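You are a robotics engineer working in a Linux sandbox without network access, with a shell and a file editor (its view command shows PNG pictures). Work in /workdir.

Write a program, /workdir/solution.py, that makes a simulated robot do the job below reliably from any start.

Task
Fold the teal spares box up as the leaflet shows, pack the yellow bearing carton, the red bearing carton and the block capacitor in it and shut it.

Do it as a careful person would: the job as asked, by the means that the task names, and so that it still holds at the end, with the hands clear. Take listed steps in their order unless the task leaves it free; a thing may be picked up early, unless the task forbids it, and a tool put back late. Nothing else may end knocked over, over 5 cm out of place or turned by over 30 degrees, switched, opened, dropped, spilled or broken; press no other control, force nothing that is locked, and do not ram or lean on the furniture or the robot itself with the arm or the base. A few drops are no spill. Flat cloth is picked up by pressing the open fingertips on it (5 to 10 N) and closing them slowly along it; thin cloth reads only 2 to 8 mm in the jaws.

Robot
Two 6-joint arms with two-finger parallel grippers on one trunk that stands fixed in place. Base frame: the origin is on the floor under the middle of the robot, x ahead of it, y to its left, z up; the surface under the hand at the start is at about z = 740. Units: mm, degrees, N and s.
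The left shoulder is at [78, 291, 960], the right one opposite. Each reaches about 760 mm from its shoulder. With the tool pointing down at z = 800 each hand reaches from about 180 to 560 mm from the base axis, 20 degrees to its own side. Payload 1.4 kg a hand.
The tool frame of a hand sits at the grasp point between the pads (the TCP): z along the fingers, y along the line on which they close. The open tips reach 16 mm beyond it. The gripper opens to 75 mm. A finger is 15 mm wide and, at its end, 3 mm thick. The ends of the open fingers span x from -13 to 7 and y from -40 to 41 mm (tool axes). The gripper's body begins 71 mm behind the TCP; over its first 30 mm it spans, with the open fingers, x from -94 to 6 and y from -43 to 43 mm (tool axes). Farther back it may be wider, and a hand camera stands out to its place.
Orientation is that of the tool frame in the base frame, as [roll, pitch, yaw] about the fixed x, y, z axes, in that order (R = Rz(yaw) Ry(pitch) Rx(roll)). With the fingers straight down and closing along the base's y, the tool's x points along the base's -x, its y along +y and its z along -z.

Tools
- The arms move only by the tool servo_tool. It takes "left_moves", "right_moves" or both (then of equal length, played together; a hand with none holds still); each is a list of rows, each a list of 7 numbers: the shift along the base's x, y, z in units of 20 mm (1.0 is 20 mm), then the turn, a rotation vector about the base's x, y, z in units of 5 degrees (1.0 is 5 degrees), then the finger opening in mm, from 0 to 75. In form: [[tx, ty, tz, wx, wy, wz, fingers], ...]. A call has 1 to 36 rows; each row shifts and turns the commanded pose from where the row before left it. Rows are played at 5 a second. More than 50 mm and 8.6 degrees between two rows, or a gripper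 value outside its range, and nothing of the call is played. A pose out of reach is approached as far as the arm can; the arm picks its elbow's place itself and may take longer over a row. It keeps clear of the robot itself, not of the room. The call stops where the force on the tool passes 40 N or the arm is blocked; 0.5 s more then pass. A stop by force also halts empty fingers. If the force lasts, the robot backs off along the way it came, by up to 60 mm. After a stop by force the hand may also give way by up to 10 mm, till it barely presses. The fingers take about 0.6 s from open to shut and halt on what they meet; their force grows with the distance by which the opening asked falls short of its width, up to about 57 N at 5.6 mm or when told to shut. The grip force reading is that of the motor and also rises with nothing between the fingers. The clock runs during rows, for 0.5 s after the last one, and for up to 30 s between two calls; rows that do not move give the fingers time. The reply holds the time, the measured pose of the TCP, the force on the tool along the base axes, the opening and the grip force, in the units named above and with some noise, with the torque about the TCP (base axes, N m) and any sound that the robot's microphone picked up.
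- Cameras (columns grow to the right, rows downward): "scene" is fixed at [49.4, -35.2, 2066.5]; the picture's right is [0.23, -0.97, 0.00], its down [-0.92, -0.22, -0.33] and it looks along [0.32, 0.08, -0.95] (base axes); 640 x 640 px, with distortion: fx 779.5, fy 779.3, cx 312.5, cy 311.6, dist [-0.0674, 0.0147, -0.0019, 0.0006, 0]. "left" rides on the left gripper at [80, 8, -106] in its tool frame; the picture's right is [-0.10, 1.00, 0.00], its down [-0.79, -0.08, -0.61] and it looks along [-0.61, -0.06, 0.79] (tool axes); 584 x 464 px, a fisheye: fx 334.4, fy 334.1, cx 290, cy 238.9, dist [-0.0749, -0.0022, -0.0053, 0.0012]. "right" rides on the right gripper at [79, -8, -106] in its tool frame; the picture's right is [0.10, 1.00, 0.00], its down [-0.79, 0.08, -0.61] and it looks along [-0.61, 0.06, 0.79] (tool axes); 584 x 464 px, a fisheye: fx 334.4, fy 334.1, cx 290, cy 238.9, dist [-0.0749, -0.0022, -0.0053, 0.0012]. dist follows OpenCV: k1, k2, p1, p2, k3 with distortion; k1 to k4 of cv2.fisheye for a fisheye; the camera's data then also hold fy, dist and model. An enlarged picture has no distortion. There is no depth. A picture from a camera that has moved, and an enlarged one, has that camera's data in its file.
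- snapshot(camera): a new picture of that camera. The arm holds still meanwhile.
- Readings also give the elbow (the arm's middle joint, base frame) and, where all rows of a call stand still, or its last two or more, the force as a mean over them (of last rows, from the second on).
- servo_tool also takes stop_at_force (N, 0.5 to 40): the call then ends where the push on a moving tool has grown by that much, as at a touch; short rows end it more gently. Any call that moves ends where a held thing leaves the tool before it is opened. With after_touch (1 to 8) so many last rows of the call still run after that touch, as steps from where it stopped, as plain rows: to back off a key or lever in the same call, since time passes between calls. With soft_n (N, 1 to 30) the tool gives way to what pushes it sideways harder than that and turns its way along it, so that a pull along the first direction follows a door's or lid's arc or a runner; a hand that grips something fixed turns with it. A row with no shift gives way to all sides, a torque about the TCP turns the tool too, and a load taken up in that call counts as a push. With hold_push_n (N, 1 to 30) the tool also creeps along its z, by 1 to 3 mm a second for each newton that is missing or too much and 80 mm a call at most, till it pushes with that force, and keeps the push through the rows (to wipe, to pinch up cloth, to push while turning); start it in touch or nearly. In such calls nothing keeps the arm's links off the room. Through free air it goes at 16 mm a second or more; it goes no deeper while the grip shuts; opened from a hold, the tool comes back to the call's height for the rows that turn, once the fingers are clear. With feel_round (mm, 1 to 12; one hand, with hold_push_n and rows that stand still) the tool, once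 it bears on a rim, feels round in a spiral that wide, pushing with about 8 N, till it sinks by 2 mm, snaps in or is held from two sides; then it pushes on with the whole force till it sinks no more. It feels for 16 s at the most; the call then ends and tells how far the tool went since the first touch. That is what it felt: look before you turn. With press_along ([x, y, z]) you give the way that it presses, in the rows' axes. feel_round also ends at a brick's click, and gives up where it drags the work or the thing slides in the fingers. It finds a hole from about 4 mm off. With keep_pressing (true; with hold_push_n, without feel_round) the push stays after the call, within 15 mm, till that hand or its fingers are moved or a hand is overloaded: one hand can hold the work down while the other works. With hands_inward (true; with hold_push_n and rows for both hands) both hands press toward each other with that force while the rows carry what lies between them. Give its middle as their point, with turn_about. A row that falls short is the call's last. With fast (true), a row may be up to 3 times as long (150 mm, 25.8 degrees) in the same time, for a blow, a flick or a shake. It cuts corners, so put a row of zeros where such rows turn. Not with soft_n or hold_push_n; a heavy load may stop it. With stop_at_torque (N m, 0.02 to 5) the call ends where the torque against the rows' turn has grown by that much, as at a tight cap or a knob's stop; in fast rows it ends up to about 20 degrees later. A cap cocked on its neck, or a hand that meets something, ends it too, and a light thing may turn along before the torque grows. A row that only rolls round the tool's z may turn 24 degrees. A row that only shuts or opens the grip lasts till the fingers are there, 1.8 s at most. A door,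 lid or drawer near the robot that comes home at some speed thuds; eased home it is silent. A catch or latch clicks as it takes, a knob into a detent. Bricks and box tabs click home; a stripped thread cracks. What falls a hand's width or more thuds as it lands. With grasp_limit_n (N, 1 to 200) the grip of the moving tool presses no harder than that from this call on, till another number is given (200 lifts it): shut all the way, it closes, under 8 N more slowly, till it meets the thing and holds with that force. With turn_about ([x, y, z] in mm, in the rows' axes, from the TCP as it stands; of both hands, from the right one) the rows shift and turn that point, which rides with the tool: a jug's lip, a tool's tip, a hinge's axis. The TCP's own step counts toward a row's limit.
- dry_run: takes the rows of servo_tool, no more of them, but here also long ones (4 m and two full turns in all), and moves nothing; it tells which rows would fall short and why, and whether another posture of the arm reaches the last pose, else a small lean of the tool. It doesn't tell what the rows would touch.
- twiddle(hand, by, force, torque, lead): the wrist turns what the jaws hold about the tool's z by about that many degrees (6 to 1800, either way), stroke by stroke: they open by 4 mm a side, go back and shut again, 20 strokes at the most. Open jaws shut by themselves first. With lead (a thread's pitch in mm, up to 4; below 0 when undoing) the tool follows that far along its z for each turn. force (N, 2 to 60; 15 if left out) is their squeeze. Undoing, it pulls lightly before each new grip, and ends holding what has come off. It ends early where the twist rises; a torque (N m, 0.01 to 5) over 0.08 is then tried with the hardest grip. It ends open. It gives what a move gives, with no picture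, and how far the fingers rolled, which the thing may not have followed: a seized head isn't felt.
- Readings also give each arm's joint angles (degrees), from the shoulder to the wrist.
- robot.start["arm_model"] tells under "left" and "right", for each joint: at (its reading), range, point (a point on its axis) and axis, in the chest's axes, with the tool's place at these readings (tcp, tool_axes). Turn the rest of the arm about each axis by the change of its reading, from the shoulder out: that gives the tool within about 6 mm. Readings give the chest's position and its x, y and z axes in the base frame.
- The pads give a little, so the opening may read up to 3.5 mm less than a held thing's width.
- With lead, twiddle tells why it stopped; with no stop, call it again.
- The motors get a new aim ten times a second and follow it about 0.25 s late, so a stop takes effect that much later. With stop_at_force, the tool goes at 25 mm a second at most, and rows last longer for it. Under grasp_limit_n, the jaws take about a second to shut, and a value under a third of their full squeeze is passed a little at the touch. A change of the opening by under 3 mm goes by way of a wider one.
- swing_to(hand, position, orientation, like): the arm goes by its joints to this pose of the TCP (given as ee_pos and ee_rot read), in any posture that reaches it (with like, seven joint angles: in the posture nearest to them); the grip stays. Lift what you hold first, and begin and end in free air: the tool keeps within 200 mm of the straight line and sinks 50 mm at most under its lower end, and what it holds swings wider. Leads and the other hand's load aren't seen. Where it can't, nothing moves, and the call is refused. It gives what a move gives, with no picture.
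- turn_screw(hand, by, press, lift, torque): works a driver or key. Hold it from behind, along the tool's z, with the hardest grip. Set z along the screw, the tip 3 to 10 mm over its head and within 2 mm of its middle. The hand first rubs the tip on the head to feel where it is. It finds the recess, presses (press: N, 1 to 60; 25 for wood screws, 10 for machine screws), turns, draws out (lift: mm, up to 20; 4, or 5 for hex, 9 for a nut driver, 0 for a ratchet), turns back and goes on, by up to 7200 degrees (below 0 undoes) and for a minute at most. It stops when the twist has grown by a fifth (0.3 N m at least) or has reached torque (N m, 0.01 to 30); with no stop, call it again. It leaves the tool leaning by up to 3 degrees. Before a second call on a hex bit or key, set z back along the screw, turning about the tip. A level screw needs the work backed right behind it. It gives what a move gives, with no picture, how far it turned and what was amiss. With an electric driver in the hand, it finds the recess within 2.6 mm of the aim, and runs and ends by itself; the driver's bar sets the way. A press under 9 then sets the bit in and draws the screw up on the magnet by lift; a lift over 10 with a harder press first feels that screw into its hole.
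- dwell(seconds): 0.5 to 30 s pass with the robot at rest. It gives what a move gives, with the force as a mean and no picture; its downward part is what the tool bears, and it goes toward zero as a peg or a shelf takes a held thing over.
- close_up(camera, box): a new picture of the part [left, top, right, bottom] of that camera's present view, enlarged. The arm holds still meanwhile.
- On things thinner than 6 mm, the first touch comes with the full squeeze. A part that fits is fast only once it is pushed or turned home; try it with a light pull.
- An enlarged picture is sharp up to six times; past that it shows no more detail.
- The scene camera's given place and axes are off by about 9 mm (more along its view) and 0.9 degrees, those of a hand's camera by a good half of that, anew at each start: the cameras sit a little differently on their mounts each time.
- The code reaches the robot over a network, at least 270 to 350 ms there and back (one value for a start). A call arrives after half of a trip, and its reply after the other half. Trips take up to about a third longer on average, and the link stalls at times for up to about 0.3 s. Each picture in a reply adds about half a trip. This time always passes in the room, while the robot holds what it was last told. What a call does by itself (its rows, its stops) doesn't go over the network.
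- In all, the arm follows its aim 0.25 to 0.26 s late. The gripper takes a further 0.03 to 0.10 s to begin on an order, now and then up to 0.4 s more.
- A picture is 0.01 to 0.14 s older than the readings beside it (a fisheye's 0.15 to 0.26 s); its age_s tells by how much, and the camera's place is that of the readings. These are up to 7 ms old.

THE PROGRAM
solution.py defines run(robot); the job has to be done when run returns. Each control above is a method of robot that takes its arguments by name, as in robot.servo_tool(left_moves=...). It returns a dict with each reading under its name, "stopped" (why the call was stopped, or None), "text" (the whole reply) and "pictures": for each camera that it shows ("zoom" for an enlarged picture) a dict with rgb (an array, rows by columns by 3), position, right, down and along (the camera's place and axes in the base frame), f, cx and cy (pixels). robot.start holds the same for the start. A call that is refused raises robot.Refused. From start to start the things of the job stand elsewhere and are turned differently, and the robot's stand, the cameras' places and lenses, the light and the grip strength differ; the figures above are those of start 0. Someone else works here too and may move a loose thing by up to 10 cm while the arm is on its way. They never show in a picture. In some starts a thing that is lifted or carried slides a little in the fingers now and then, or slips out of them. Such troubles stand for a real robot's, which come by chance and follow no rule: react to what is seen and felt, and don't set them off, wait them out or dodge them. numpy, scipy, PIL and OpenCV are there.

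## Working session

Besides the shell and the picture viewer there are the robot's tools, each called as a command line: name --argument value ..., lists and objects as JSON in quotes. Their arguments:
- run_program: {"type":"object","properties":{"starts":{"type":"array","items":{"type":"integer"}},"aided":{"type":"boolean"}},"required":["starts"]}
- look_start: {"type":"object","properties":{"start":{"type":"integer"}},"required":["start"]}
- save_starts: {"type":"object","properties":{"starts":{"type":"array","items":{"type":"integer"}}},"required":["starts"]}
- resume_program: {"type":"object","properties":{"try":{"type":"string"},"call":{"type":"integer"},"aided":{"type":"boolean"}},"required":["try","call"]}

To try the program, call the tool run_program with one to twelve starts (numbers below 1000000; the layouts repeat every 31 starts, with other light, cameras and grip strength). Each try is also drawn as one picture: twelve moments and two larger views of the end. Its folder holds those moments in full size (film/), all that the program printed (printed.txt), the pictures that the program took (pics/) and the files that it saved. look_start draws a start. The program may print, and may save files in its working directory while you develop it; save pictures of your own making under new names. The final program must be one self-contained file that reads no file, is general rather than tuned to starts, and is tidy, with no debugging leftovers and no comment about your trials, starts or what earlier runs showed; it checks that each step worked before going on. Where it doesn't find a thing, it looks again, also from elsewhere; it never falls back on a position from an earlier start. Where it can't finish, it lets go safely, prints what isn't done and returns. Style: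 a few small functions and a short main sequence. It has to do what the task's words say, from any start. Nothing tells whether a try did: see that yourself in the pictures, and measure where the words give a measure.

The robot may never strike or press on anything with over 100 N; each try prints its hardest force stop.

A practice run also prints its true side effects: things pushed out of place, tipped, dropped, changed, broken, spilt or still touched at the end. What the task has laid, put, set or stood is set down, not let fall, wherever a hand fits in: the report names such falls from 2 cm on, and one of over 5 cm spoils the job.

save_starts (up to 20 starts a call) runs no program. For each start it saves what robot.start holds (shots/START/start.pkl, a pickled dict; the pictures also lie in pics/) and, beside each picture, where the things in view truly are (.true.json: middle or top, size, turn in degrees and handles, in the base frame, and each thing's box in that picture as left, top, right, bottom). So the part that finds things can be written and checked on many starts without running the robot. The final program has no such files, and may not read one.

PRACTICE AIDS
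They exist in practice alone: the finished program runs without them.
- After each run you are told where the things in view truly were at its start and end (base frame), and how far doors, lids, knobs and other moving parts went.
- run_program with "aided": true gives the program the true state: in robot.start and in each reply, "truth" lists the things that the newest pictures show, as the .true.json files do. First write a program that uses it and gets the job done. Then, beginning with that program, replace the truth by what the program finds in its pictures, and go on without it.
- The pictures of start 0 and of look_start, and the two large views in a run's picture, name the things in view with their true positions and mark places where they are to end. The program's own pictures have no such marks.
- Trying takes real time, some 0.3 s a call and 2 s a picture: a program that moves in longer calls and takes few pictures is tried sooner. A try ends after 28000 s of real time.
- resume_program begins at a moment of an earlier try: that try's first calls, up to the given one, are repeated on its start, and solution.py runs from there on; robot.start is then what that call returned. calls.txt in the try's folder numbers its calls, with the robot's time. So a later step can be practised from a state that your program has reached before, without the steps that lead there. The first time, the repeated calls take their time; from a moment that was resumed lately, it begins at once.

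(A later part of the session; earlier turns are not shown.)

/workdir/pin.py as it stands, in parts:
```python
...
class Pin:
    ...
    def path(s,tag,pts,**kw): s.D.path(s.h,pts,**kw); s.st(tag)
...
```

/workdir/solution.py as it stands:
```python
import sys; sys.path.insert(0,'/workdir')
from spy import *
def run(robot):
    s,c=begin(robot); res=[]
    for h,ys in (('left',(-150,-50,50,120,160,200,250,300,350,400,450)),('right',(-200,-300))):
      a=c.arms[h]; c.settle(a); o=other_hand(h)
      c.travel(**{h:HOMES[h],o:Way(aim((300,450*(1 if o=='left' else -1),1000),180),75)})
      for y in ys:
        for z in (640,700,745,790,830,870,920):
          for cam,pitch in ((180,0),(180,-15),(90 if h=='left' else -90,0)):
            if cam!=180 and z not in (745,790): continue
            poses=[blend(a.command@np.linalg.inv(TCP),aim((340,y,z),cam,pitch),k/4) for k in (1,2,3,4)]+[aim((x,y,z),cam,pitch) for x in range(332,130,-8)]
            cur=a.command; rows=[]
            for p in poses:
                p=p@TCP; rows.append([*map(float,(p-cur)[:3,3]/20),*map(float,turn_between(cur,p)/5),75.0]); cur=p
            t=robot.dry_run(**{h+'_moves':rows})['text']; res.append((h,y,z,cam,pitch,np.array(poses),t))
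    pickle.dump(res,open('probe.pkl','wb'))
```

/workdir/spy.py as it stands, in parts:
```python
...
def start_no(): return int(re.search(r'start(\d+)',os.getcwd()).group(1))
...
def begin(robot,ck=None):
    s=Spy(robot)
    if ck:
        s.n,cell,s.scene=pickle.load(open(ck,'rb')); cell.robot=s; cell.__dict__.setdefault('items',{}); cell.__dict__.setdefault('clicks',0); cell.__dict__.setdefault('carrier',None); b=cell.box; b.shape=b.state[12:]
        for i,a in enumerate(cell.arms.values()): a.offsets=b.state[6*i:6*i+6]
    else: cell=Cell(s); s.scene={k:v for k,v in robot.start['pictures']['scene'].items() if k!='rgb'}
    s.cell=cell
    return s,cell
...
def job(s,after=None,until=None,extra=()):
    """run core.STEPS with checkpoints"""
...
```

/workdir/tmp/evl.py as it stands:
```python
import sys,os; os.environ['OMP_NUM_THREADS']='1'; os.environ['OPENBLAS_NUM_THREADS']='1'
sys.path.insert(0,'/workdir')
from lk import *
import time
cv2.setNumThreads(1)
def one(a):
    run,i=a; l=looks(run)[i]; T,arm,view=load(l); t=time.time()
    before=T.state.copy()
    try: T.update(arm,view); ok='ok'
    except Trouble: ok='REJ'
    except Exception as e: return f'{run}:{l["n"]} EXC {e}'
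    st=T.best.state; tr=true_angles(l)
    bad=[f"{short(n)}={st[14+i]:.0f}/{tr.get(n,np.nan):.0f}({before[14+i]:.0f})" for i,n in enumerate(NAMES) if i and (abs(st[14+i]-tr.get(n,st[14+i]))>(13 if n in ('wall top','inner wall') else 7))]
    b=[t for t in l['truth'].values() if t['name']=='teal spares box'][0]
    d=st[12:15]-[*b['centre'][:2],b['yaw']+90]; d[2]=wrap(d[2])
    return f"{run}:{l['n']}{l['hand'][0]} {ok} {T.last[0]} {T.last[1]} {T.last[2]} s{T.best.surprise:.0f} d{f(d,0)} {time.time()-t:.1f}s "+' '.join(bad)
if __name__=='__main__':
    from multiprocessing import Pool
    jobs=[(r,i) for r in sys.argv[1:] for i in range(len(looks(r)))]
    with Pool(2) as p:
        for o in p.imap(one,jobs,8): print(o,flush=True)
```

```bash
cd /workdir; cat src/d_fold.py
```

```text
# ---------------------------------------------------------------- folding

def crease_moment(angle):
    """N mm for each mm of a crease's length, while it is bent for the first time."""
    return np.interp(angle, [0, 10, 28, 60, 90, 180], [0, 1.1, 2.05, 1.65, 1.3, 1.15])


def along_and_normal(angle):
    return heading(angle)[:2], heading(angle + 90)[:2]


class Section:
    """A hand that works across one crease, in the upright plane through a point of it."""

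    def __init__(self, cell, name, hand, camera, pitch=0):
        self.cell, self.name, self.hand, self.frame = cell, name, hand, cell.box.frame
        panel = PANELS[name]
        self.camera, self.pitch, self.out = panel.out + camera, pitch, panel.out
        self.hinge = np.array([*panel.hinge, 6.3 * abs(np.sin(np.radians(pitch)))])
        self.outer = np.sign(aim((0, 0, 0), self.camera)[:3, 1] @ heading(self.out))
        outline = np.array(panel.outline) - panel.hinge
        self.length = 46.5 if name == "inner wall" else (outline @ heading(self.out)[:2]).max()
        self.span = np.ptp(outline @ heading(self.out + 90)[:2])

    def finger(self, side, spot, lean, width, force=(0, 0), opening=None):
        """The way point with the outer (1) or inner (-1) finger's end at a spot (outward, up), leaning outward."""
        plane = np.stack([heading(self.out), UP], 1)
        pose = aim(self.hinge + plane @ spot, self.camera, self.pitch, lean, self.out)
        return way_in(self.frame, pose, width if opening is None else opening, plane @ force, side * self.outer * width / 2)

    def poker(self, spot, force=(0, 0)):
        """The way point with the shut fingers' end at a spot."""
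        return self.finger(0, spot, 4, 0, force)

    def pushing(self, angle, share=1.0):
        """The way point that bends the panel at an angle: on its edge up to upright, then on its back."""
        along, normal = along_and_normal(angle)
        on_back = np.interp(angle, [75, 100], [0, 1])
        radius = self.length - 11 * on_back
        spot = CARD / 2 * ([0, 1] - normal) + radius * along + (1 - on_back) * np.array([3.5, -5]) - 2.5 * on_back * normal
        dip = np.interp(angle, [8, 20, 30, 60, 100, 180], [-8, 0, 6, 10, 14, 85])
        force = crease_moment(max(angle, 22)) * self.span / radius / np.sin(np.radians(max(angle, 22) - dip))
        return self.poker(spot, -share * force * heading(dip)[:2])

    def move(self, ways, **how):
        self.cell.move({self.hand: ways}, **how)

    def look(self):
        self.frame = self.cell.sight(self.hand)


def nip(cell, *job, lean=18):
    """Press the blank down with one finger and lift a panel's edge with the other, till it stays a little raised."""
    work = Section(cell, *job)
    width = min(work.length + 27, OPEN)
    level = np.degrees(CARD / width)
    cell.send(work.hand, work.finger(-1, (-22, 62), level, width))
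    work.look()
    landing = work.finger(-1, (-22, CARD), level, width)._replace(push=np.r_[-18 * UP, 0, 0, 0])
    press_down(cell, {work.hand: landing})
    felt = cell.arms[work.hand].pose @ np.linalg.inv(landing.pose)
    cell.robot.say("   felt", (cell.arms[work.hand].pose - landing.pose)[:3, 3], np.linalg.inv(cell.box.frame)[:3, :3] @ turn_between(landing.pose, cell.arms[work.hand].pose))  #dbg

    def pinching(angle, force, opening, both=0.0):
        way = work.finger(-1, (-22, CARD), angle, work.length + 21.5 + angle / 9, force, opening)
        return Way(felt @ way.pose @ turn([0, min(angle + 18, 0) * 0.6, 0]), opening, way.push - np.r_[both * UP, 0, 0, 0])

    work.move([landing._replace(pose=felt @ landing.pose, push=pinching(level, (0, -18), 0, 5).push)])
    work.move([pinching(level, (-1, -18), 0, 5)], wait=6, grip=7)
    work.move([pinching(level, (-4, -20), 0, 5)] + [pinching(angle, (-6, -25), 0) for angle in np.arange(-4, -lean - 1, -7)], grip=15)
    work.move([pinching(-lean, (0, -force), OPEN) for force in (15, 5, 1)]
              + [work.finger(-1, (-22, 55), -8, work.length + 20, opening=OPEN)], step=13)
    cell.box.expect_angle(work.name, 11, 3)


def take_hold(cell, hand, start, hold, force):
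    """Bring one hand to the start of its work, and hold the blank down with the other."""
    other, (spot, *posture) = other_hand(hand), hold
    pose = aim((*spot, CARD), *posture)
    cell.travel(**{hand: start, other: raised(way_in(cell.box.frame, pose, 0), 62)})
    press_down(cell, {other: way_in(cell.sight(other), pose, 0, (0, 0, -force))})
    cell.holder = other


def push_over(cell, job, hold, goal, seconds, force, rest):
    """Push a raised edge toward its crease till the panel stands, then bend it on to a goal and keep it there a while."""
    work = Section(cell, *job)
    take_hold(cell, work.hand, work.poker((work.length + 11, 62)), hold, 20)
    work.look()
    start, free = cell.box.angle(work.name), min(goal - 35, 100)
    ways = [work.pushing(angle) for angle in np.r_[20:70, 70:goal + 1:1.5] if angle > min(start, 90) - 10]
    if start < 30:
        press_down(cell, {work.hand: work.poker((work.length + 11, 0), (0, -2))})
        work.move([work.poker((work.length + 3, 0.5), (-push, -1.5)) for push in (0.5, 3, 6)]
                  + [work.pushing(angle) for angle in (8, 8, 12, 16, 20)], step=3)
    else:
        work.move([work.poker((work.length + 11, 30)), raised(ways[0], 0)], step=10)
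    sweep(cell, work.hand, ways, 11)
    work.move([work.pushing(goal, force / np.linalg.norm(work.pushing(goal).push[:3]))], wait=5 * seconds)
    work.move([work.pushing(angle, 0.3) for angle in np.linspace(goal, free, 6)] + [work.pushing(free, 0)]
              + [work.poker((22 + 100 - free, height)) for height in (40, 70)], step=11)
    cell.box.expect_angle(work.name, rest, 5)
    for name, panel in PANELS.items():
        if panel.parent == work.name:
            cell.box.expect_angle(name, -5, 5)
    let_go(cell, [cell.holder], 62)


def turn_ear(cell, name, hand, flip, hold):
    """Clamp an ear from above and turn it in, far past square."""
    panel = PANELS[name]
    sense, side = -np.sign(panel.hinge[0] * panel.hinge[1]), np.sign(panel.hinge[1])
    corner = np.array([panel.hinge[0], 76.5 * side, 0])
    start = np.clip(cell.box.angle(name), 30, 90)

    def clamping(angle, width, rise=0.0):
        toward = panel.out + sense * angle
        return way_in(cell.box.frame, aim(corner + 43 * heading(toward) + (30 + rise) * UP, toward + flip), width)

    def astride(rise):
        ear = carry(panel_poses(cell.box.shape)[NAMES.index(name)], corner + 43 * heading(panel.out) + (0, 38 * side, CARD / 2))
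        way = clamping(start, 54, rise)
        across = way.pose[:3, 1]
        return way._replace(pose=shift(across * (across @ (ear - way.pose[:3, 3]))) @ way.pose)

    take_hold(cell, hand, astride(45), hold, 10)
    cell.sight(hand)
    cell.move({hand: [astride(25), astride(0)]}, step=9, wait=1)
    cell.move({hand: [clamping(start, 0)]}, wait=3, grip=30)
    cell.move({hand: [clamping(angle, 0, 1.5) for angle in np.linspace(start, 156, 24)]}, wait=30, grip=30)
    cell.move({hand: [clamping(angle, 0) for angle in np.linspace(156, 88, 10)]}, grip=30)
    cell.move({hand: [clamping(88, 30), clamping(88, 30), clamping(88, 30, 45)]}, step=14)
    cell.box.expect_angle(name, 87)
    let_go(cell, [cell.holder], 62)


def drag(cell, goal):
    """Clamp a standing side from above and take the box by it to a place."""
    def carrying(work):
        held = np.linalg.inv(work.frame) @ work.finger(0, (0, 26), 0, 0).pose
        return [on_table(place) @ held for place in slide_path(cell.box.place, goal)]

    work = max((Section(cell, f"{side} side", hand, camera, pitch) for side in HANDS if cell.box.angle(f"{side} side") > 60
                for hand in HANDS for camera in (90, -90) for pitch in (-20, 0, 20)),
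               key=lambda work: min(comfort(work.hand, carrying(work)).min(), 45) - abs(work.pitch) / 4)
    cell.robot.say("drag", work.name, work.hand, work.camera - work.out, work.pitch, comfort(work.hand, carrying(work)).min())  #dbg
    cell.send(work.hand, work.finger(0, (0, 75), 0, 50))
    work.look()
    work.move([work.finger(0, (0, 60), 0, 50), work.finger(0, (0, 26), 0, 50)], step=12)
    work.move([work.finger(0, (0, 26), 0, 0)], wait=4, grip=45)
    work.move([Way(pose, 0) for pose in carrying(work)], step=14, wait=1, grip=45)
    cell.box.expect_place(goal)
    work.frame = cell.box.frame
    work.move([work.finger(0, (0, height), 0, 40) for height in (26, 26, 26, 75)], step=14)


def lifting(work, side, length, angle, lean, width, under):
    """The way point at which a leaning finger carries the end of a row of panels up about the first crease."""
    along, normal = along_and_normal(angle)
    spot = length * along + CARD / 2 * ([0, 1] - normal) - under * heading(90 - lean)[:2] + [3.5 * (side < 1), 0]
    force = crease_moment(0.75 * max(angle, 8)) * work.span / length
    return work.finger(side, spot, lean, width, force * normal - np.interp(angle, [0, 20, 50], [4, 3.5, 0]) * along)


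def get_under(work, side, length, lean, width):
    press_down(work.cell, {work.hand: work.finger(side, (length + 10, 0.5), lean, width, (0, -2.5))})
    work.move([work.finger(side, (length + 3.5 * (side < 1) - 1, 1), lean, width, force) for force in ((-1, -2), (-3.5, -1))], step=3)


def rolling(work, angle):
    """The way point at which the inner finger rolls the inner wall over the top of the front wall."""
    along, normal = along_and_normal(90 + angle)
    spot = (-3.4, 49.5) + np.interp(angle, [50, 100], [24, 33]) * along - 4.8 * normal
    force = np.interp(angle, [0, 20, 45, 100, 150], [3, 6, 9.5, 6.5, 6]) * (normal - 0.2 * along)
    return work.finger(-1, spot, np.interp(angle, [90, 150], [20, -4]), np.interp(angle, [90, 150], [45, 34]), force)


def raise_strip(work):
    """Push the straight strip up with the inner finger."""
    box = work.cell.box
    edge = carry(np.linalg.inv(box.frame) @ panel_poses(box.shape)[NAMES.index("inner wall")], (-173, 0, 0)) - work.hinge
    length, start = np.clip(np.linalg.norm(edge) + 2, 75, 100), np.degrees(np.arctan2(edge[2], -edge[0]))
    ways = [lifting(work, -1, length, angle, np.interp(angle, [40, 80], [24, 20]), np.interp(angle, [45, 85], [0, 45]),
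                    np.interp(angle, [4, 60, 90], [6, 14, 25])) for angle in range(4, 91) if angle > min(start, 80) - 14]
    if start < 18:
        get_under(work, -1, length + 1.5, 24, 0)
    else:
        work.move([work.finger(-1, (115, 40), 24, 0), raised(ways[0], 0)], step=10)
    sweep(work.cell, work.hand, ways, 12)


def raise_hook(work):
    """Push a strip that has curled and sprung back up again with the outer finger."""
    start = np.clip(work.cell.box.angle("front wall") - 10, 14, 60)
    ways = [lifting(work, 1, 50, angle, 20, OPEN, 12) for angle in np.arange(start, 83, 0.7)]
    work.move([work.finger(1, (66, 62), 20, OPEN), raised(ways[0], 0)], step=10)
    sweep(work.cell, work.hand, ways, 22)
    work.move([rolling(work, 95)], wait=2)


def lock_wall(work):
    """Squeeze the rolled wall till its tabs stand in their slots, and press its top down till they click home."""
    arm = work.cell.arms[work.hand]
    work.move([work.finger(-1, (-19, 20), -14, 30, (3, -5))], wait=1)
    work.move([work.finger(0, (-1, 22), -14, 0, (0, -4))], wait=6, grip=35)
    if work.cell.robot.variant:  #dbg
        work.move([work.finger(0, (1, 22), -22, 0, (0, -9))], wait=3, grip=20)  #dbg
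        work.move([work.finger(0, (-1, 22), -12, 0, (0, -6))], wait=1, grip=12)  #dbg
    else:  #dbg
      work.move([work.finger(0, (-1, 22), -14, 0, (0, -20))], wait=4, grip=12)
    here = work.finger(0, (-1, min(arm.pose[2, 3] - TABLE, 22)), -12, 0)
    work.move([here], grip=12)
    work.move([here._replace(width=36)] * 3 + [work.finger(0, (-3, 64), -6, 36)] * 2, step=16)
    top = work.finger(0, (-4.5, 51), 0, 0, (0, -5))
    press_down(work.cell, {work.hand: top})
    if (top.pose - arm.pose)[2, 3] < 6:
        work.move([top._replace(push=3 * top.push)], wait=3)
    work.move([raised(top, 0), raised(top, 30)], step=14)


def fold_front(cell, job, hold):
    """Roll the front wall over the ears and lock it, going on from whatever shape it is in."""
    work = Section(cell, *job)
    take_hold(cell, work.hand, work.finger(-1, (111, 62), 24, 0), hold, 22)
    work.look()
    curled = cell.box.angle("wall top") + cell.box.angle("inner wall") > 85
    if curled and cell.box.angle("front wall") > 78:
        work.move([work.finger(0, (-10, height), -14, 50) for height in (75, 75, 24)], step=12)
    else:
        (raise_hook if curled else raise_strip)(work)
        sweep(cell, work.hand, [rolling(work, angle) for angle in range(95 * curled, 151)], 18)
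    for name, angle in zip(STRIP, (89, 80, 100)):
        cell.box.expect_angle(name, angle, 2)
    for side in HANDS:
        cell.box.expect_angle(f"{side} side", 89, 2)
        cell.box.expect_angle(f"{side} front ear", 90, 1)
    lock_wall(work)
    let_go(cell, [cell.holder], 62)


AJAR = 68  # the lid's angle at which the flap's end is still clear above the front wall


def on_lid(wall, lid, far, under=0.0):
    """A spot so far along the lid and so far under its middle plane, with the back wall and the lid at these angles."""
    along, normal = along_and_normal(wall + lid)
    return (0, CARD / 2) + 48.2 * heading(wall)[:2] + far * along + under * normal


def raise_lid(work):
    """Clamp the flap and swing the lid and the back wall up by it, till they stay raised."""
    flap = np.clip(work.cell.box.angle("flap"), 45, 62)

    def clamping(angle, width, rise=0.0, pull=0.0):
        along, normal = along_and_normal(angle)
        lean = 82 - flap - angle
        spot = on_lid(angle, 0, 133) + 17 * heading(angle + flap)[:2] + rise * heading(90 - lean)[:2]
        return work.finger(0, spot, lean, width, pull * (normal + 0.7 * along))

    work.move([clamping(0, 40, 45), clamping(0, 40)], step=10)
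    work.move([clamping(0, 0)], wait=3, grip=40)
    work.move([clamping(angle, 0, 0, 1.5) for angle in range(3, 40, 3)], step=10, wait=15, grip=40)
    work.move([clamping(angle, 0) for angle in np.linspace(39, 15, 8)], step=12, grip=40)
    work.move([clamping(15, 44), clamping(15, 44), clamping(15, 44, 45)], step=12)
    work.move([work.finger(1, spot, 30, 70) for spot in ((240, 95), (192, 15))], step=14)


def lower_lid(work, clamp):
    """With the front wall clamped, fold the back wall up and the lid over, till the wings are inside.

    The finger slides toward the hinge as it pushes, which keeps the free box down on the table.
    """
    cell, start = work.cell, work.cell.box.angle("back wall") + 0.7 * work.cell.box.angle("lid")

    def closing(lid, far=None, width=70):
        along, normal = along_and_normal(90 + lid)
        far = far or 118 - 0.45 * lid
        return work.finger(1, on_lid(90, lid, far, -3), 30, width, (180 - start) / far * (normal - 0.4 * along))

    cell.travel(**{work.hand: work.finger(0, (210, 70), 24, 40), clamp.hand: clamp.finger(0, (-3.4, 75), 0, 40)})
    cell.cruise[work.hand] = TABLE + 215
    clamp.look()
    clamp.move([clamp.finger(0, (-3.4, height), 0, 40) for height in (66, 24)], step=10)
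    clamp.move([clamp.finger(0, (-3.4, 24), 0, 0, (0, -4))], wait=3)
    cell.holder = clamp.hand
    work.look()
    ways = [lifting(work, 1, 181, angle, 30, 70, 20) for angle in range(9, 91) if angle > min(start, 80) - 12]
    if start < 20:
        raise_lid(work)
    else:
        work.move([work.finger(1, (215, 70), 30, 70), raised(ways[0], 0)], step=14)
    cell.box.expect_angle("back wall", 47)
    cell.box.expect_angle("lid", 38)
    sweep(cell, work.hand, ways, 10)
    work.move([closing(lid) for lid in (0, 7, 14, 21, 28, 34, 34, 26, 18)], step=10)
    cell.holder = None
    clamp.move([clamp.finger(0, (-3.4, 24), 0, 28)] * 3 + [clamp.finger(0, (2, 66), 10, 28)] * 2 + [clamp.finger(0, (110, 70), 10, 28)], step=14)
    work.move([closing(lid) for lid in np.linspace(18, AJAR, 11)], step=7, wait=5)
    cell.box.expect_angle("back wall", 87, 2)
    cell.box.expect_angle("lid", AJAR, 4)
    work.look()
    work.move([closing(AJAR - 3 * share, 88 - 30 * share, 70 - 70 * share) for share in np.linspace(0, 1, 13)], wait=1)


def steer(cell, goals, bias):
    """Take hands to way points under load, adding what they fall short by to their bias."""
    for _ in range(3):
        cell.move({hand: [way._replace(pose=shift(bias[hand]) @ way.pose)] for hand, way in goals.items()}, step=4)
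        misses = {hand: (way.pose - cell.arms[hand].pose)[:3, 3] for hand, way in goals.items()}
        cell.robot.say("   steer", *[misses[hand] @ cell.box.frame[:3, :3] for hand in goals])  #dbg
        if np.abs(list(misses.values())).max() < 1.5:
            return
        for hand, miss in misses.items():
            bias[hand] += np.clip(miss, -4, 4)


def holding_lid(work, lid, lean, width=62, force=2.8, prop=0.0):
    """The way point at which the inner finger holds the lid down, while the outer one stands behind the box."""
    way = work.finger(-1, on_lid(86, lid, 58, -2), lean, width + 2, force * along_and_normal(86 + lid)[1], opening=width)
    return way._replace(push=way.push + work.finger(1, (0, 0), lean, width, (-prop, 0)).push)


def hold_ajar(back, front, bias):
    """Hold the lid from behind, and correct the hold till the other hand sees it ajar by just so much."""
    cell = back.cell
    back.move([holding_lid(back, AJAR, 10, width) for width in (*range(0, 73, 6), 72)])
    back.move([holding_lid(back, AJAR, 33, width) for width in (72, 72, 67, 62)], wait=1)
    front.frame, held = back.frame, AJAR
    front.move([front.finger(0, (-185, 90), -25, 0), front.finger(0, (-162, 92), -25, 0)], step=14, wait=1)
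    for _ in range(4):
        steer(cell, {back.hand: holding_lid(back, held, 33)}, bias)
        front.look()
        excess = cell.box.angle("back wall") + cell.box.angle("lid") - 86 - AJAR
        if abs(excess) < 2.5:
            return held - AJAR
        held -= np.clip(excess, -5, 5)
    raise Trouble("the lid could not be held ajar")


def tuck_flap(back, front):
    """With the lid held ajar from behind, bend the flap in front just enough to go inside, and press the lid home."""
    cell, rest, bias = back.cell, back.cell.box.angle("flap"), {hand: np.zeros(3) for hand in HANDS}
    error = hold_ajar(back, front, bias)

    def tucking(lid, flap, share=1.0):
        along, normal = along_and_normal(86 + lid + flap)
        force = share * np.interp(flap, [rest - 5, 98], [0, 6.5]) * normal
        return {front.hand: front.finger(1, on_lid(86, lid, 133) + 23 * along - 1.4 * normal, -25, 6, force, opening=0),
                back.hand: holding_lid(back, lid + error, 101 - lid, prop=force[0])}

    for flap in np.linspace(rest - 12, 82, 4):
        steer(cell, tucking(AJAR, flap), bias)
    for flap in (97, 103, 109, 115):
        steer(cell, tucking(AJAR, flap), bias)
        for lid in (AJAR + 6, 82):
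            goals = tucking(lid, flap)
            cell.move({hand: [way._replace(pose=shift(bias[hand]) @ way.pose)] for hand, way in goals.items()}, step=4, wait=1)
        cell.robot.say("   high", (cell.arms[front.hand].pose - goals[front.hand].pose)[2, 3])  #dbg
        if (cell.arms[front.hand].pose - goals[front.hand].pose)[2, 3] < 7:
            break
    else:
        raise Trouble("the flap would not go inside")
    cell.move({hand: [way] for hand, way in tucking(82, 90, 0).items()}, step=3)
    front.move([front.finger(0, spot, -25, 0) for spot in ((-145, 70), (-140, 95), (-115, 85))], step=10)
    for lid, force in ((86, 0), (90, 2), (92.5, 2.5)):
        cell.move({front.hand: [front.finger(0, on_lid(86, lid, 118, -2.5), -25, 0, (0, -force))],
                   back.hand: [holding_lid(back, lid + error, 106 - lid, force=2)]}, step=4, wait=1)
    cell.box.expect_angle("back wall", 89, 2)
    cell.box.expect_angle("lid", 91, 4)
    cell.box.expect_angle("flap", 87, 1)
    let_go(cell, [back.hand], 60)
    let_go(cell, [front.hand], 60)


def catch_lid(back, front):
    """Set the shut fingers on a lid that has stayed nearly shut."""
    lid = min(back.cell.box.angle("back wall") + back.cell.box.angle("lid") - 86, AJAR)
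    back.cell.travel(**{back.hand: raised(holding_lid(back, lid, 10, 0), 60), front.hand: front.finger(0, (-185, 90), -25, 0)})
    back.look()
    back.move([raised(holding_lid(back, lid, 10, 0), 8), holding_lid(back, AJAR, 10, 0)], step=8)
```

```bash
cd /workdir; cat src/e_items.py src/f_main.py spy.py; sed -n 38,72p src/b_box.py
```

```text
# ---------------------------------------------------------------- the things to pack

# A thing's size, its place on the box's floor and a test of its colour, given as shares of the table's.
Item = namedtuple("Item", "size slot colour")
ITEMS = {
    "yellow bearing carton": Item((40, 40, 17), (-17, -30), lambda r, g, b: (b < 0.74 * r) & (g > 0.72 * r) & (r > 0.3)),
    "red bearing carton": Item((43, 43, 17), (-17, 30), lambda r, g, b: (g < 0.72 * r) & (r > 0.25)),
    "block capacitor": Item((47, 32, 20), (37, 0), lambda r, g, b: (b > 1.15 * r) & (g < 1.6 * r) & (r < 0.55))}
CUBOID = np.array(list(np.ndindex(2, 2, 2))) - [0.5, 0.5, 0]
FINE = np.stack(np.meshgrid(np.arange(150, 850, 1.5), np.arange(-580, 580, 1.5), [TABLE], indexing="ij"), -1)[:, :, 0]
# Where the left hand looks round from: x, y, height, the camera's heading and the pitch. The right one mirrors it.
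LOOKOUTS = [(330, 290, 160, 180, 0), (330, 130, 160, 160, -4), (400, 370, 160, 195, 8), (450, 190, 160, 165, 20)]
PARKING = [(x, y) for x in range(300, 571, 30) for y in range(-390, 391, 30)]
ELBOW_ROOM = 40
PLAY = [(22, 0, 0), (-22, 0, 0), (0, 22, 0), (0, -22, 0)]
LOW, HIGH = 32, 68  # how high things are carried over the table, and over the box's walls


def centroid(outline):
    moments = cv2.moments(outline)
    return np.array([moments["m10"], moments["m01"]]) / moments["m00"]


def match_outline(blob, size, origin):
    """How well a block of a size, seen from origin, can cover a blob on the table's plane, and at what place."""
    def shadow(place):
        corners = carry(on_table(place), CUBOID * size) - origin
        return cv2.convexHull((origin + corners * (TABLE - origin[2]) / corners[:, 2:])[:, :2].astype("f4"))

    place, matches = np.r_[centroid(blob), 0], []
    for place[2] in range(0, 180, 3):
        place[:2] += centroid(blob) - centroid(shadow(place))
        common = cv2.intersectConvexConvex(blob, shadow(place))[0]
        matches.append((common / (cv2.contourArea(blob) + cv2.contourArea(shadow(place)) - common), *place))
    return max(matches)


def find_item(view, eye, item):
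    """The best match (quality, x, y, heading) for a thing in a picture."""
    rgb = cv2.GaussianBlur(view.picture["rgb"].astype("f4"), (0, 0), 0.7)
    coloured = item.colour(*np.moveaxis(rgb / view.table, -1, 0))
    pixels = project(view.picture, eye, FINE)
    mask = cv2.morphologyEx((sample(coloured * view.lit, pixels) > 0.5).astype("u1"), cv2.MORPH_CLOSE, np.ones((5, 5)))
    mask = cv2.morphologyEx(mask, cv2.MORPH_OPEN, np.ones((3, 3)))
    blue = sample(rgb[..., 2], pixels)
    backdrop = sample((view.card | (view.teal < -0.1)) & ~coloured, pixels)
    matches = [(0, 0, 0, 0)]
    for contour in cv2.findContours(mask, cv2.RETR_LIST, cv2.CHAIN_APPROX_SIMPLE)[0]:
        hull = cv2.convexHull(contour)
        whole = (hull > 0).all() and (hull < np.subtract(mask.shape[::-1], 1)).all()
        if whole and 400 < cv2.contourArea(hull) < 3000 and min(cv2.minAreaRect(hull)[1]) > 14:
            inside = cv2.fillConvexPoly(np.zeros_like(mask), hull, 1)
            around = cv2.dilate(inside, np.ones((15, 15))) > cv2.dilate(inside, np.ones((5, 5)))
            dark, bright = np.percentile(blue[cv2.erode(inside, np.ones((7, 7))) > 0], [15, 95])
            if backdrop[around].mean() > 0.55 and mask[inside > 0].mean() > 0.55 and bright > 1.6 * dark + 10:
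                matches.append(match_outline(FINE[hull[:, 0, 1], hull[:, 0, 0], :2].astype("f4"), item.size, eye[:3, 3]))
    return max(matches)


def spot_item(cell, name, hand):
    """Bring a thing's place up to date from a hand's camera; False if it does not show."""
    view = cell.picture(hand)
    quality, *place = find_item(view, cell.box.eye(cell.arms[hand], view), ITEMS[name])
    cell.robot.say("   spot", name, hand, 100 * quality, np.array(place), cell.robot.item(name))  #dbg
    if quality > 0.7:
        cell.items[name] = np.array(place)
    return quality > 0.7


def place_of(cell, name):
    """Where a thing lies; if that is not known, both hands look round for it."""
    if name in cell.items or any(spot_item(cell, name, hand) for hand in HANDS):
        return cell.items[name]
    for x, y, height, camera, pitch in LOOKOUTS:
        for hand, sign in zip(HANDS, (1, -1)):
            cell.send(hand, Way(aim((x, sign * y, TABLE + height), sign * camera, pitch), OPEN))
            if spot_item(cell, name, hand):
                return cell.items[name]
    raise Trouble(f"the {name} was not found")


def find_items(cell):
    """Note the things that show plainly in the first pictures."""
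    views = [(view, cell.box.eye(cell.arms[camera], view) if camera in HANDS else camera_pose(view.picture))
             for camera, view in cell.first_views().items()]
    for name, item in ITEMS.items():
        quality, *place = max(find_item(view, eye, item) for view, eye in views)
        cell.robot.say("   first", name, 100 * quality, np.array(place), cell.robot.item(name))  #dbg
        if quality > 0.78:
            cell.items[name] = np.array(place)


def worth(margin):
    """What a margin of comfort counts: a lack of it much, plenty of it nothing more."""
    return np.minimum(np.minimum(8 * margin - 70, margin), 30)


def gripping(point, camera, pitch):
    return aim(np.add(point, UP * (3.5 + 6.3 * abs(np.sin(np.radians(pitch))))), camera, pitch)


def locate(cell, name, hand, grip):
    """Look for a thing from above a grip, then from higher up, where glare falls elsewhere, then everywhere."""
    for pose in (shift(UP * 62) @ grip, shift(UP * 100) @ grip @ shift([30, 30, 0])):
        cell.send(hand, Way(pose, OPEN))
        if spot_item(cell, name, hand):
            return
    del cell.items[name]
    place_of(cell, name)


def others(cell, name):
    return np.reshape([place for other, place in cell.items.items() if other != name], (-1, 3))


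def best_grip(cell, name, hand, pitch):
    """The merit and the pose of the best grip on a thing, for a hand at a pitch."""
    x, y, angle = place_of(cell, name)
    walls, options = standing(cell.box.shape), []
    for quarter in range(4):
        grip = gripping((x, y, TABLE), angle + 90 * quarter, pitch)
        room = min(min(gap(walls, finger) - 16, gap(others(cell, name), finger) - 38) for finger in carry(grip, [(-4, 38, 0), (-4, -38, 0)]))
        merit = worth(comfort(hand, [grip, shift(UP * 80) @ grip], x + 45).min()) + 2 * min(room, 0)
        options.append((merit + 25 * (quarter % 2) * (ITEMS[name].size[0] != ITEMS[name].size[1]), grip))
    return max(options, key=lambda option: option[0])


def pick(cell, name, hand, pitch):
    """Look at a thing from near by till it is where it was expected, then grip it."""
    for _ in range(4):
        before, grip = cell.items[name], best_grip(cell, name, hand, pitch)[1]
        locate(cell, name, hand, grip)
        merit, seen = best_grip(cell, name, hand, pitch)
        if merit < -50 and np.linalg.norm((cell.items[name] - before)[:2]) > 25:
            break
        if np.linalg.norm((seen - grip)[:3, 3]) < 18 and np.linalg.norm(turn_between(grip, seen)) < 25:
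            way = Way(seen, OPEN)
            cell.move({hand: [raised(way, 50), raised(way, 26)]}, step=14)
            cell.move({hand: [way]}, wait=1)
            cell.carrier = hand
            cell.move({hand: [way._replace(width=0)]}, wait=5, grip=30)
            if not ITEMS[name].size[1] - 7 < cell.arms[hand].width < ITEMS[name].size[0] + 3:
                break
            return
    raise Trouble(f"the {name} was not gripped")


def set_down(cell, name, hand, drop):
    """Carry the held thing low to a pose of the hand, lower it till it rests and let go."""
    arm, walls, frame = cell.arms[hand], standing(cell.box.shape), cell.box.frame
    width = arm.width
    del cell.items[name]
    ways = route(hand, arm.way, Way(shift(UP * (TABLE + LOW - drop[2, 3])) @ drop, 0), TABLE + LOW)
    cell.move({hand: [raised(way, np.interp(gap(walls, way.pose[:3, 3]), [75, 120], [HIGH - LOW, 0])) for way in ways]}, step=30, wait=1, grip=30)
    if panel_at(carry(np.linalg.inv(frame), drop[:3, 3])) == NAMES.index("floor"):
        with suppress(Trouble):
            drop = cell.sight(hand) @ np.linalg.inv(frame) @ drop
    way = Way(drop, 0)
    cell.move({hand: [raised(way, 18)]}, step=12, grip=30)
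    cell.move({hand: [way, way._replace(push=np.r_[-3 * UP, 0, 0, 0])]}, step=4, wait=2, grip=30)
    if arm.width < width - 8:
        raise Trouble(f"the {name} slipped out of the fingers")
    cell.carrier = None
    cell.items[name] = np.r_[drop[:2, 3], np.degrees(np.arctan2(drop[1, 1], drop[0, 1]))]
    way = way._replace(width=width + 13)
    cell.move({hand: [way, way, way, raised(way, 25), raised(way, 62)]}, step=12)
    locate(cell, name, hand, drop)


def move_item(cell, name, drops, pitches):
    """Take a thing to the best of some drops, each a merit, a point and the camera's heading by hand."""
    options = []
    for hand in HANDS:
        for pitch in pitches:
            poses = np.array([gripping(point, cameras[hand], pitch) for _, point, cameras in drops])
            from_other = np.abs(poses[:, 1, 3] - SHOULDERS[other_hand(hand)][1]) - 160
            merits = worth(np.minimum(comfort(hand, poses), from_other)) + [merit for merit, _, _ in drops]
            options.append((merits.max() + best_grip(cell, name, hand, pitch)[0] - abs(pitch) / 3, hand, pitch, poses[merits.argmax()]))
    merit, hand, pitch, drop = max(options, key=lambda option: option[0])
    cell.robot.say("move", name, hand, pitch, merit, drop[:3, 3])  #dbg
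    pick(cell, name, hand, pitch)
    set_down(cell, name, hand, drop)


def spare_reach(point):
    """By how much a point lies within easy reach of an arm."""
    return 540 - gap(np.array(list(SHOULDERS.values())), point)


def parking_merit(cell, name, swept, point):
    """How free a point is of the blank's way and of the other things, and how well a hand reaches it."""
    room = min(gap(swept, point), gap(others(cell, name), point) - 25)
    return min(room - ELBOW_ROOM, spare_reach(point) / 2, 25)


def park(cell, name, swept):
    """Put a thing where it is out of the way and in easy reach."""
    drops = []
    for point in PARKING:
        cameras = {hand: np.degrees(np.arctan2(*(shoulder[:2] - point)[::-1])) for hand, shoulder in SHOULDERS.items()}
        merit = 2 * parking_merit(cell, name, swept, point) - np.linalg.norm(place_of(cell, name)[:2] - point) / 15
        drops.append((merit, (*point, TABLE), cameras))
    move_item(cell, name, drops, (-12, 0, 15, 28, 40, 48))


def clear_way(cell, places):
    """Park the things that lie where the blank goes on its way to some places, or too far off to be packed from there."""
    def in_the_way(name):
        point = place_of(cell, name)
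        return gap(swept, point) < ELBOW_ROOM or spare_reach(point) < 0

    legs = [slide_path(*leg)[::2] for leg in zip([cell.box.place, *places], places)]
    swept = swept_by(np.concatenate(legs + [places + play for play in PLAY]))
    for name in [name for name in ITEMS if in_the_way(name)]:
        persist(cell, lambda: park(cell, name, swept), lambda: not in_the_way(name))


def packed(cell, name):
    """Whether a thing lies in the box, clear of where the flap and the wings go."""
    corners = carry(np.linalg.inv(cell.box.frame) @ on_table(place_of(cell, name)), CUBOID * ITEMS[name].size)
    return -52 < corners[:, 0].min() and corners[:, 0].max() < 74 and np.abs(corners[:, 1]).max() < 70


def put_in(cell, name):
    if spare_reach(place_of(cell, name)) < 0:
        park(cell, name, swept_by([cell.box.place]))
    cameras = {"left": cell.box.shape[2] + 180, "right": cell.box.shape[2]}
    move_item(cell, name, [(0, carry(cell.box.frame, (*ITEMS[name].slot, CARD)), cameras)], (10, 22))


# ---------------------------------------------------------------- the job

# Where the box has to lie for the arms to reach their work: x, y and the heading of the lid.
STATIONS = np.array([[390.0, -60, -45], [362, -28, -25], [360, 45, -82], [360, 85, -82]])
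# How far a panel is bent, for how many seconds and with what force, the angle that it should keep and the least that will do.
Bend = namedtuple("Bend", "goal seconds force rest least")
SIDE, WING, FLAP = Bend(147, 16, 13, 87, 83), Bend(170, 0, 7.5, 96, 89), Bend(88, 0, 4, 64, 40)
# For each panel: the station, the hand, its camera's side and its pitches for nipping and for pushing, and the other
# hand's hold, which is a spot and a posture.
FLAPS = {
    "right side": (0, "right", -90, 0, -30, ((0, 10), -120, 0, 22, 180), SIDE),
    "left side": (1, "left", 90, 3, 0, ((0, -30), 0, 0, 12, -120), SIDE),
    "left wing": (3, "right", 90, 0, -30, ((200, -30), 150, 0, 22, 180), WING),
    "right wing": (3, "right", -90, -5, -30, ((200, 10), -120, 0, 22, 180), WING),
    "flap": (3, "right", -90, 5, 0, ((140, 0), 120, 0, 22, 180), FLAP)}
# For each ear: the hand, its camera's side and the other hand's hold.
EARS = {
    "left back ear": ("right", 0, ((-150, 0), -120, 0, 0, 0)),
    "right back ear": ("right", 180, ((-150, 0), -90, 0, 12, 180)),
    "left front ear": ("left", 0, ((160, 0), -150, 0, 0, 0)),
    "right front ear": ("left", 180, ((220, 0), -150, 0, 0, 0))}


def bring(cell, station):
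    """Have the box lie at a station; while its front is still flat, nothing may lie in its way."""
    def there():
        miss = cell.box.place - STATIONS[station]
        return np.linalg.norm(miss[:2]) < 20 and abs(wrap(miss[2])) < 6

    def seen_there():
        survey(cell, min(HANDS, key=lambda hand: np.linalg.norm((cell.arms[hand].pose - cell.box.frame)[:3, 3])))
        return there()

    if cell.clicks < 2:
        clear_way(cell, STATIONS[station:3])
    if not there():
        move = drag if max(cell.box.angle(f"{side} side") for side in HANDS) > 60 else slide
        persist(cell, lambda: move(cell, STATIONS[station]), seen_there, tries=12)


def seen_angle(cell, hand, name):
    survey(cell, hand)
    return cell.box.angle(name)


def find(cell, _):
    find_box(cell)
    find_items(cell)


def fold_flap(cell, name):
    station, hand, camera, nip_pitch, pitch, hold, bend = FLAPS[name]

    def fold():
        bring(cell, station)
        if cell.box.angle(name) < 20:
            nip(cell, name, hand, camera, nip_pitch)
        push_over(cell, (name, hand, camera, pitch), hold, *bend[:4])

    persist(cell, fold, lambda: seen_angle(cell, hand, name) > bend.least)


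def fold_ear(cell, name):
    def fold():
        bring(cell, 2)
        turn_ear(cell, name, *EARS[name])

    persist(cell, fold, lambda: seen_angle(cell, EARS[name][0], name) > 78)


def fold_wall(cell, name):
    def fold():
        bring(cell, 2)
        if sum(map(cell.box.angle, STRIP)) < 12:
            nip(cell, "inner wall", "left", 90, 0, lean=32)
        fold_front(cell, (name, "left", 90, -15), ((40, 0), -120, 0, 22, -60))

    def locked():
        if cell.clicks >= 2:
            cell.box.guesses.clear()
        survey(cell, "left")
        return cell.clicks >= 2

    persist(cell, fold, locked)


def pack(cell, name):
    persist(cell, lambda: put_in(cell, name), lambda: packed(cell, name), tries=5)


def shut(cell, name):
    def close():
        if cell.box.angle("back wall") < 20:
            bring(cell, 3)
        back, front = Section(cell, "back wall", "right", -90, 20), Section(cell, "back wall", "left", -90, -10)
        if cell.box.angle("back wall") + cell.box.angle(name) > 125:
            catch_lid(back, front)
        else:
            lower_lid(back, Section(cell, "front wall", "left", 90, -24))
        tuck_flap(back, front)

    def stays_shut():
        cell.travel(**HOMES)
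        cell.robot.dwell(seconds=5)
        survey(cell, "left")
        return cell.box.angle("back wall") + cell.box.angle(name) > 173 and cell.box.angle("flap") > 72

    persist(cell, close, stays_shut)


STEPS = [("find", find, "box"), ("fold", fold_flap, "right side"), ("fold", fold_flap, "left side"),
         *[("fold", fold_ear, name) for name in EARS], ("fold", fold_wall, "front wall"),
         *[("fold", fold_flap, name) for name in ("left wing", "right wing", "flap")],
         *[("pack", pack, name) for name in ITEMS], ("shut", shut, "lid")]


def run(robot):
    cell = Cell(robot)
    for number, (_, step, name) in enumerate(STEPS):
        cell.box.guesses += likely_angles(name)
        try:
            step(cell, name)
        except Trouble as trouble:
            print(f"Stopped, as {trouble}. Not done:", ", ".join(f"{verb} the {name}" for verb, _, name in STEPS[number:]))
            break
    with recovering(cell):
        withdraw(cell)
        cell.travel(**HOMES)
"""dev harness: logs, checkpoints"""
import sys,os,re,pickle,time,copy; sys.path.insert(0,'/workdir')
import numpy as np
from core import *
import core
np.set_printoptions(precision=1,suppress=True,linewidth=220)
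def start_no(): return int(re.search(r'start(\d+)',os.getcwd()).group(1))
def short(n): return ''.join(w[0] for w in n.split()) if ' ' in n else n
def f(a,p=1): return '['+' '.join(f'{x:.{p}f}' for x in a)+']'
class Spy:
    def __init__(s,robot,n=0):
        s.r=robot; s.variant=0; s.start=robot.start; s.n=n; s.out=open('out.txt','w'); s.last=robot.start; s.looks=[]; s.moves=[]; s.truth={}; s.t=0; s.cell=None; s.Refused=robot.Refused; s.note(robot.start)
    def __getattr__(s,k):
        fn=getattr(s.r,k)
        def call(**kw):
            r=fn(**kw); s.n+=1; s.last=r; s.t=r.get('time',s.t)
            s.note(r)
            return r
        return call
    def note(s,r):
        for t in r.get('truth',[]): s.truth[t['name']+str(t.get('size',[''])[0] if 'carton' in t['name'] else '')]=t
    def item(s,name):
        t=[t for t in s.truth.values() if t.get('size',[0])[0]==ITEMS[name].size[0]]
        return f(np.r_[t[0]['centre'],t[0]['yaw']%180,t[0]['tilt']],0) if t else '-'
    def ang(s):
        o=''
        for t in s.last.get('truth',[]):
            if t['name']=='teal spares box': o=f"box({t['centre'][0]:.0f},{t['centre'][1]:.0f},{t['centre'][2]-741:.0f},{wrap(t['yaw']+90):.0f},t{t['tilt']}) "+o
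            if 'now' in t and abs(t['now'])>1.5: o+=f"{short(t['name'][16:])}={t['now']:.0f} "
        return o
    def say(s,*a): print(f'{s.n} {s.t:.0f}s',*[f(x) if isinstance(x,np.ndarray) else f'{x:.1f}' if isinstance(x,float) else x for x in a],file=s.out,flush=True)
    def played(s,cell,routes,done):
        o=''; B=np.linalg.inv(cell.box.frame)
        for h in routes:
            a=cell.arms[h]; p=(B@a.pose)[:3,3]; o+=f" {h[0]}{f(p,0)}"+(f" e{f(p-(B@a.way.pose)[:3,3],0)}" if done else '')+f" w{a.width:.0f}"+(f" F{f(B[:3,:3]@a.way.push[:3],0)}" if a.way.push.any() else '')
            if done: s.moves.append((s.n,h,a.joints,a.wanted,a.slack.copy(),0,a.way.push,a.adrift,s.last[h+'_ft_force']))
        snd=[l for l in s.last['text'].splitlines() if re.search('sound|click|thud|short|heard|snap|micro',l,re.I)]
        s.say('  .'+o,s.ang(),(s.last['stopped'] or '')[:150],' '.join(snd)[:200])
    def looking(s,cell,hand,view):
        a=cell.arms[hand]; s.looks.append(dict(n=s.n,hand=hand,state=cell.box.state.copy(),cover=cell.box.cover.copy(),mount=a.mount,lens=a.lens,truth=copy.deepcopy(s.truth),likely=list(cell.box.guesses),pic={k:(cv2.imencode('.png',v)[1] if k=='rgb' else v) for k,v in view.picture.items()}))
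    def looked(s,cell,hand):
        b=cell.box; s.looks[-1]['after']=b.state.copy(); s.say('look',hand[0],b.last[0],b.last[1],str(b.last[2]).replace(',',''),f(b.shape[:3]),'off',f(cell.arms[hand].offsets),' '.join(f'{short(n)}={b.angle(n):.0f}' for n in NAMES[1:] if abs(b.angle(n))>2))
    def film(s,r=190,p=(0,0,20)):
        sc=s.scene; q=carry(s.cell.box.frame,p); c=project(sc,camera_pose(sc),q); k=r*sc['f']/np.linalg.norm(q-sc['position'])
        s.close_up(camera='scene',box=[int(x) for x in np.clip([c[0]-k,c[1]-k,c[0]+k,c[1]+k],0,639)]); s.say('film')
    def check(s,name):
        c=s.cell; r=c.robot; c.robot=None; pickle.dump((s.n,c,s.scene),open(f'ck_{name}.pkl','wb')); c.robot=r; s.say('=====',name); s.dump()
    def dump(s): pickle.dump((s.looks,s.moves),open('log.pkl','wb'))
def begin(robot,ck=None):
    s=Spy(robot)
    if ck:
        s.n,cell,s.scene=pickle.load(open(ck,'rb')); cell.robot=s; cell.__dict__.setdefault('items',{}); cell.__dict__.setdefault('clicks',0); cell.__dict__.setdefault('carrier',None); b=cell.box; b.shape=b.state[12:]
        for i,a in enumerate(cell.arms.values()): a.offsets=b.state[6*i:6*i+6]
    else: cell=Cell(s); s.scene={k:v for k,v in robot.start['pictures']['scene'].items() if k!='rgb'}
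    s.cell=cell
    return s,cell
def steps(s,seq,after=None,tries=1):
    import traceback
    names=[n for n,_ in seq]; bad=0
    for n,fn in seq[names.index(after)+1 if after else 0:]:
        try: fn()
        except Trouble as e:
            s.say('TROUBLE',e); bad+=1
            try: s.film(); withdraw(s.cell)
            except Trouble as e: s.say('TROUBLE2',e); break
            if bad>tries: break
        except Exception: s.say('EXC',traceback.format_exc()[-700:]); break
        s.check(n)
    s.dump()
def job(s,after=None,until=None,extra=()):
    """run core.STEPS with checkpoints"""
    import traceback
    seq=[(n.replace(' ','_').split('_bearing')[0],fn,n) for _,fn,n in STEPS]; names=[q[0] for q in seq]
    for key,fn,n in seq[names.index(after)+1 if after else 0:names.index(until)+1 if until else None]:
        s.cell.box.guesses+=likely_angles(n)
        try: fn(s.cell,n)
        except Trouble as e: s.say('GAVE UP',key,e); break
        except Exception: s.say('EXC',traceback.format_exc()[-900:]); break
        s.check(key)
    else: s.say('ALL DONE')
    if not until:
        with recovering(s.cell): withdraw(s.cell); s.cell.travel(**HOMES)
    s.dump()
NAMES = list(PANELS)
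STRIP = ("front wall", "wall top", "inner wall")
MAP_CORNER = np.array([-200, -150])


def panel_map():
    """The number of the panel at each half millimetre of the flat blank."""
    numbers = np.full((600, 1040), -1, np.int32)
    for number, panel in enumerate(PANELS.values()):
        cv2.fillPoly(numbers, [np.rint((np.array(panel.outline) - MAP_CORNER) * 2).astype("i4")], number)
    return numbers


PANEL_MAP = panel_map()


def panel_at(points):
    cells = np.rint(np.clip((points[..., :2] - MAP_CORNER) * 2, 0, [1039, 599])).astype(int)
    return PANEL_MAP[cells[..., 1], cells[..., 0]]


def rim_points():
    """Points along the panels' edges: their panels, places and outward normals, and if the edge is a cut one."""
    rim = []
    for number, panel in enumerate(PANELS.values()):
        corners = np.c_[panel.outline, np.full(len(panel.outline), CARD / 2)]
        for first, second in zip(corners, np.roll(corners, -1, 0)):
            length = np.linalg.norm(second - first)
            along = (second - first) / length
            rim += [(number, first + along * far, np.cross(along, UP)) for far in np.arange(4, length - 3, 5)]
    numbers, points, normals = map(np.array, zip(*rim))
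    return numbers, points, normals, panel_at(points + 0.8 * normals) < 0


RIM_PANELS, RIM_POINTS, RIM_NORMALS, RIM_CUT = rim_points()
```

```bash
cd /workdir; pkill -f evl.py; cat > dev_full.py <<'E'
import sys; sys.path.insert(0,'/workdir')
from spy import *
def run(robot):
    s,c=begin(robot); s.variant=start_no()%2; job(s)
E
cp dev_full.py solution.py; ./build.py; cat sum.py; cat build.py
```

```text
#!/usr/bin/env python3
import sys,glob,re
for d in sorted(glob.glob(f'runs/{sys.argv[1]}_start*')):
    o=[]
    try: L=open(d+'/out.txt').read().splitlines()
    except: continue
    for i,l in enumerate(L):
        w=l.split()
        if '=====' in l: o.append(''.join(x[0] for x in w[-1].split('_'))+'@'+w[0])
        elif re.search('TROUBLE|GAVE|SURVEY|ALL DONE|AGAIN',l): o.append('<'+w[0]+' '+re.sub(r'TROUBLE |a move was stopped: |\(\d+, \d+, \[.*','',' '.join(w[2:]))[:55]+'>')
        elif 'EXC' in l: o.append('EXC '+' '.join(L[-5:])[-330:])
    print(d[5:],' '.join(o))
#!/usr/bin/env python3
"""build.py dev -> core.py (with #dbg lines); build.py final -> solution.py without them"""
import glob,sys,re
t=''.join(open(f).read() for f in sorted(glob.glob('/workdir/src/?_*.py')))
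if sys.argv[1:]==['final']:
    open('/workdir/solution.py','w').write(''.join(l for l in t.splitlines(True) if '#dbg' not in l))
open('/workdir/core.py','w').write(t)
```

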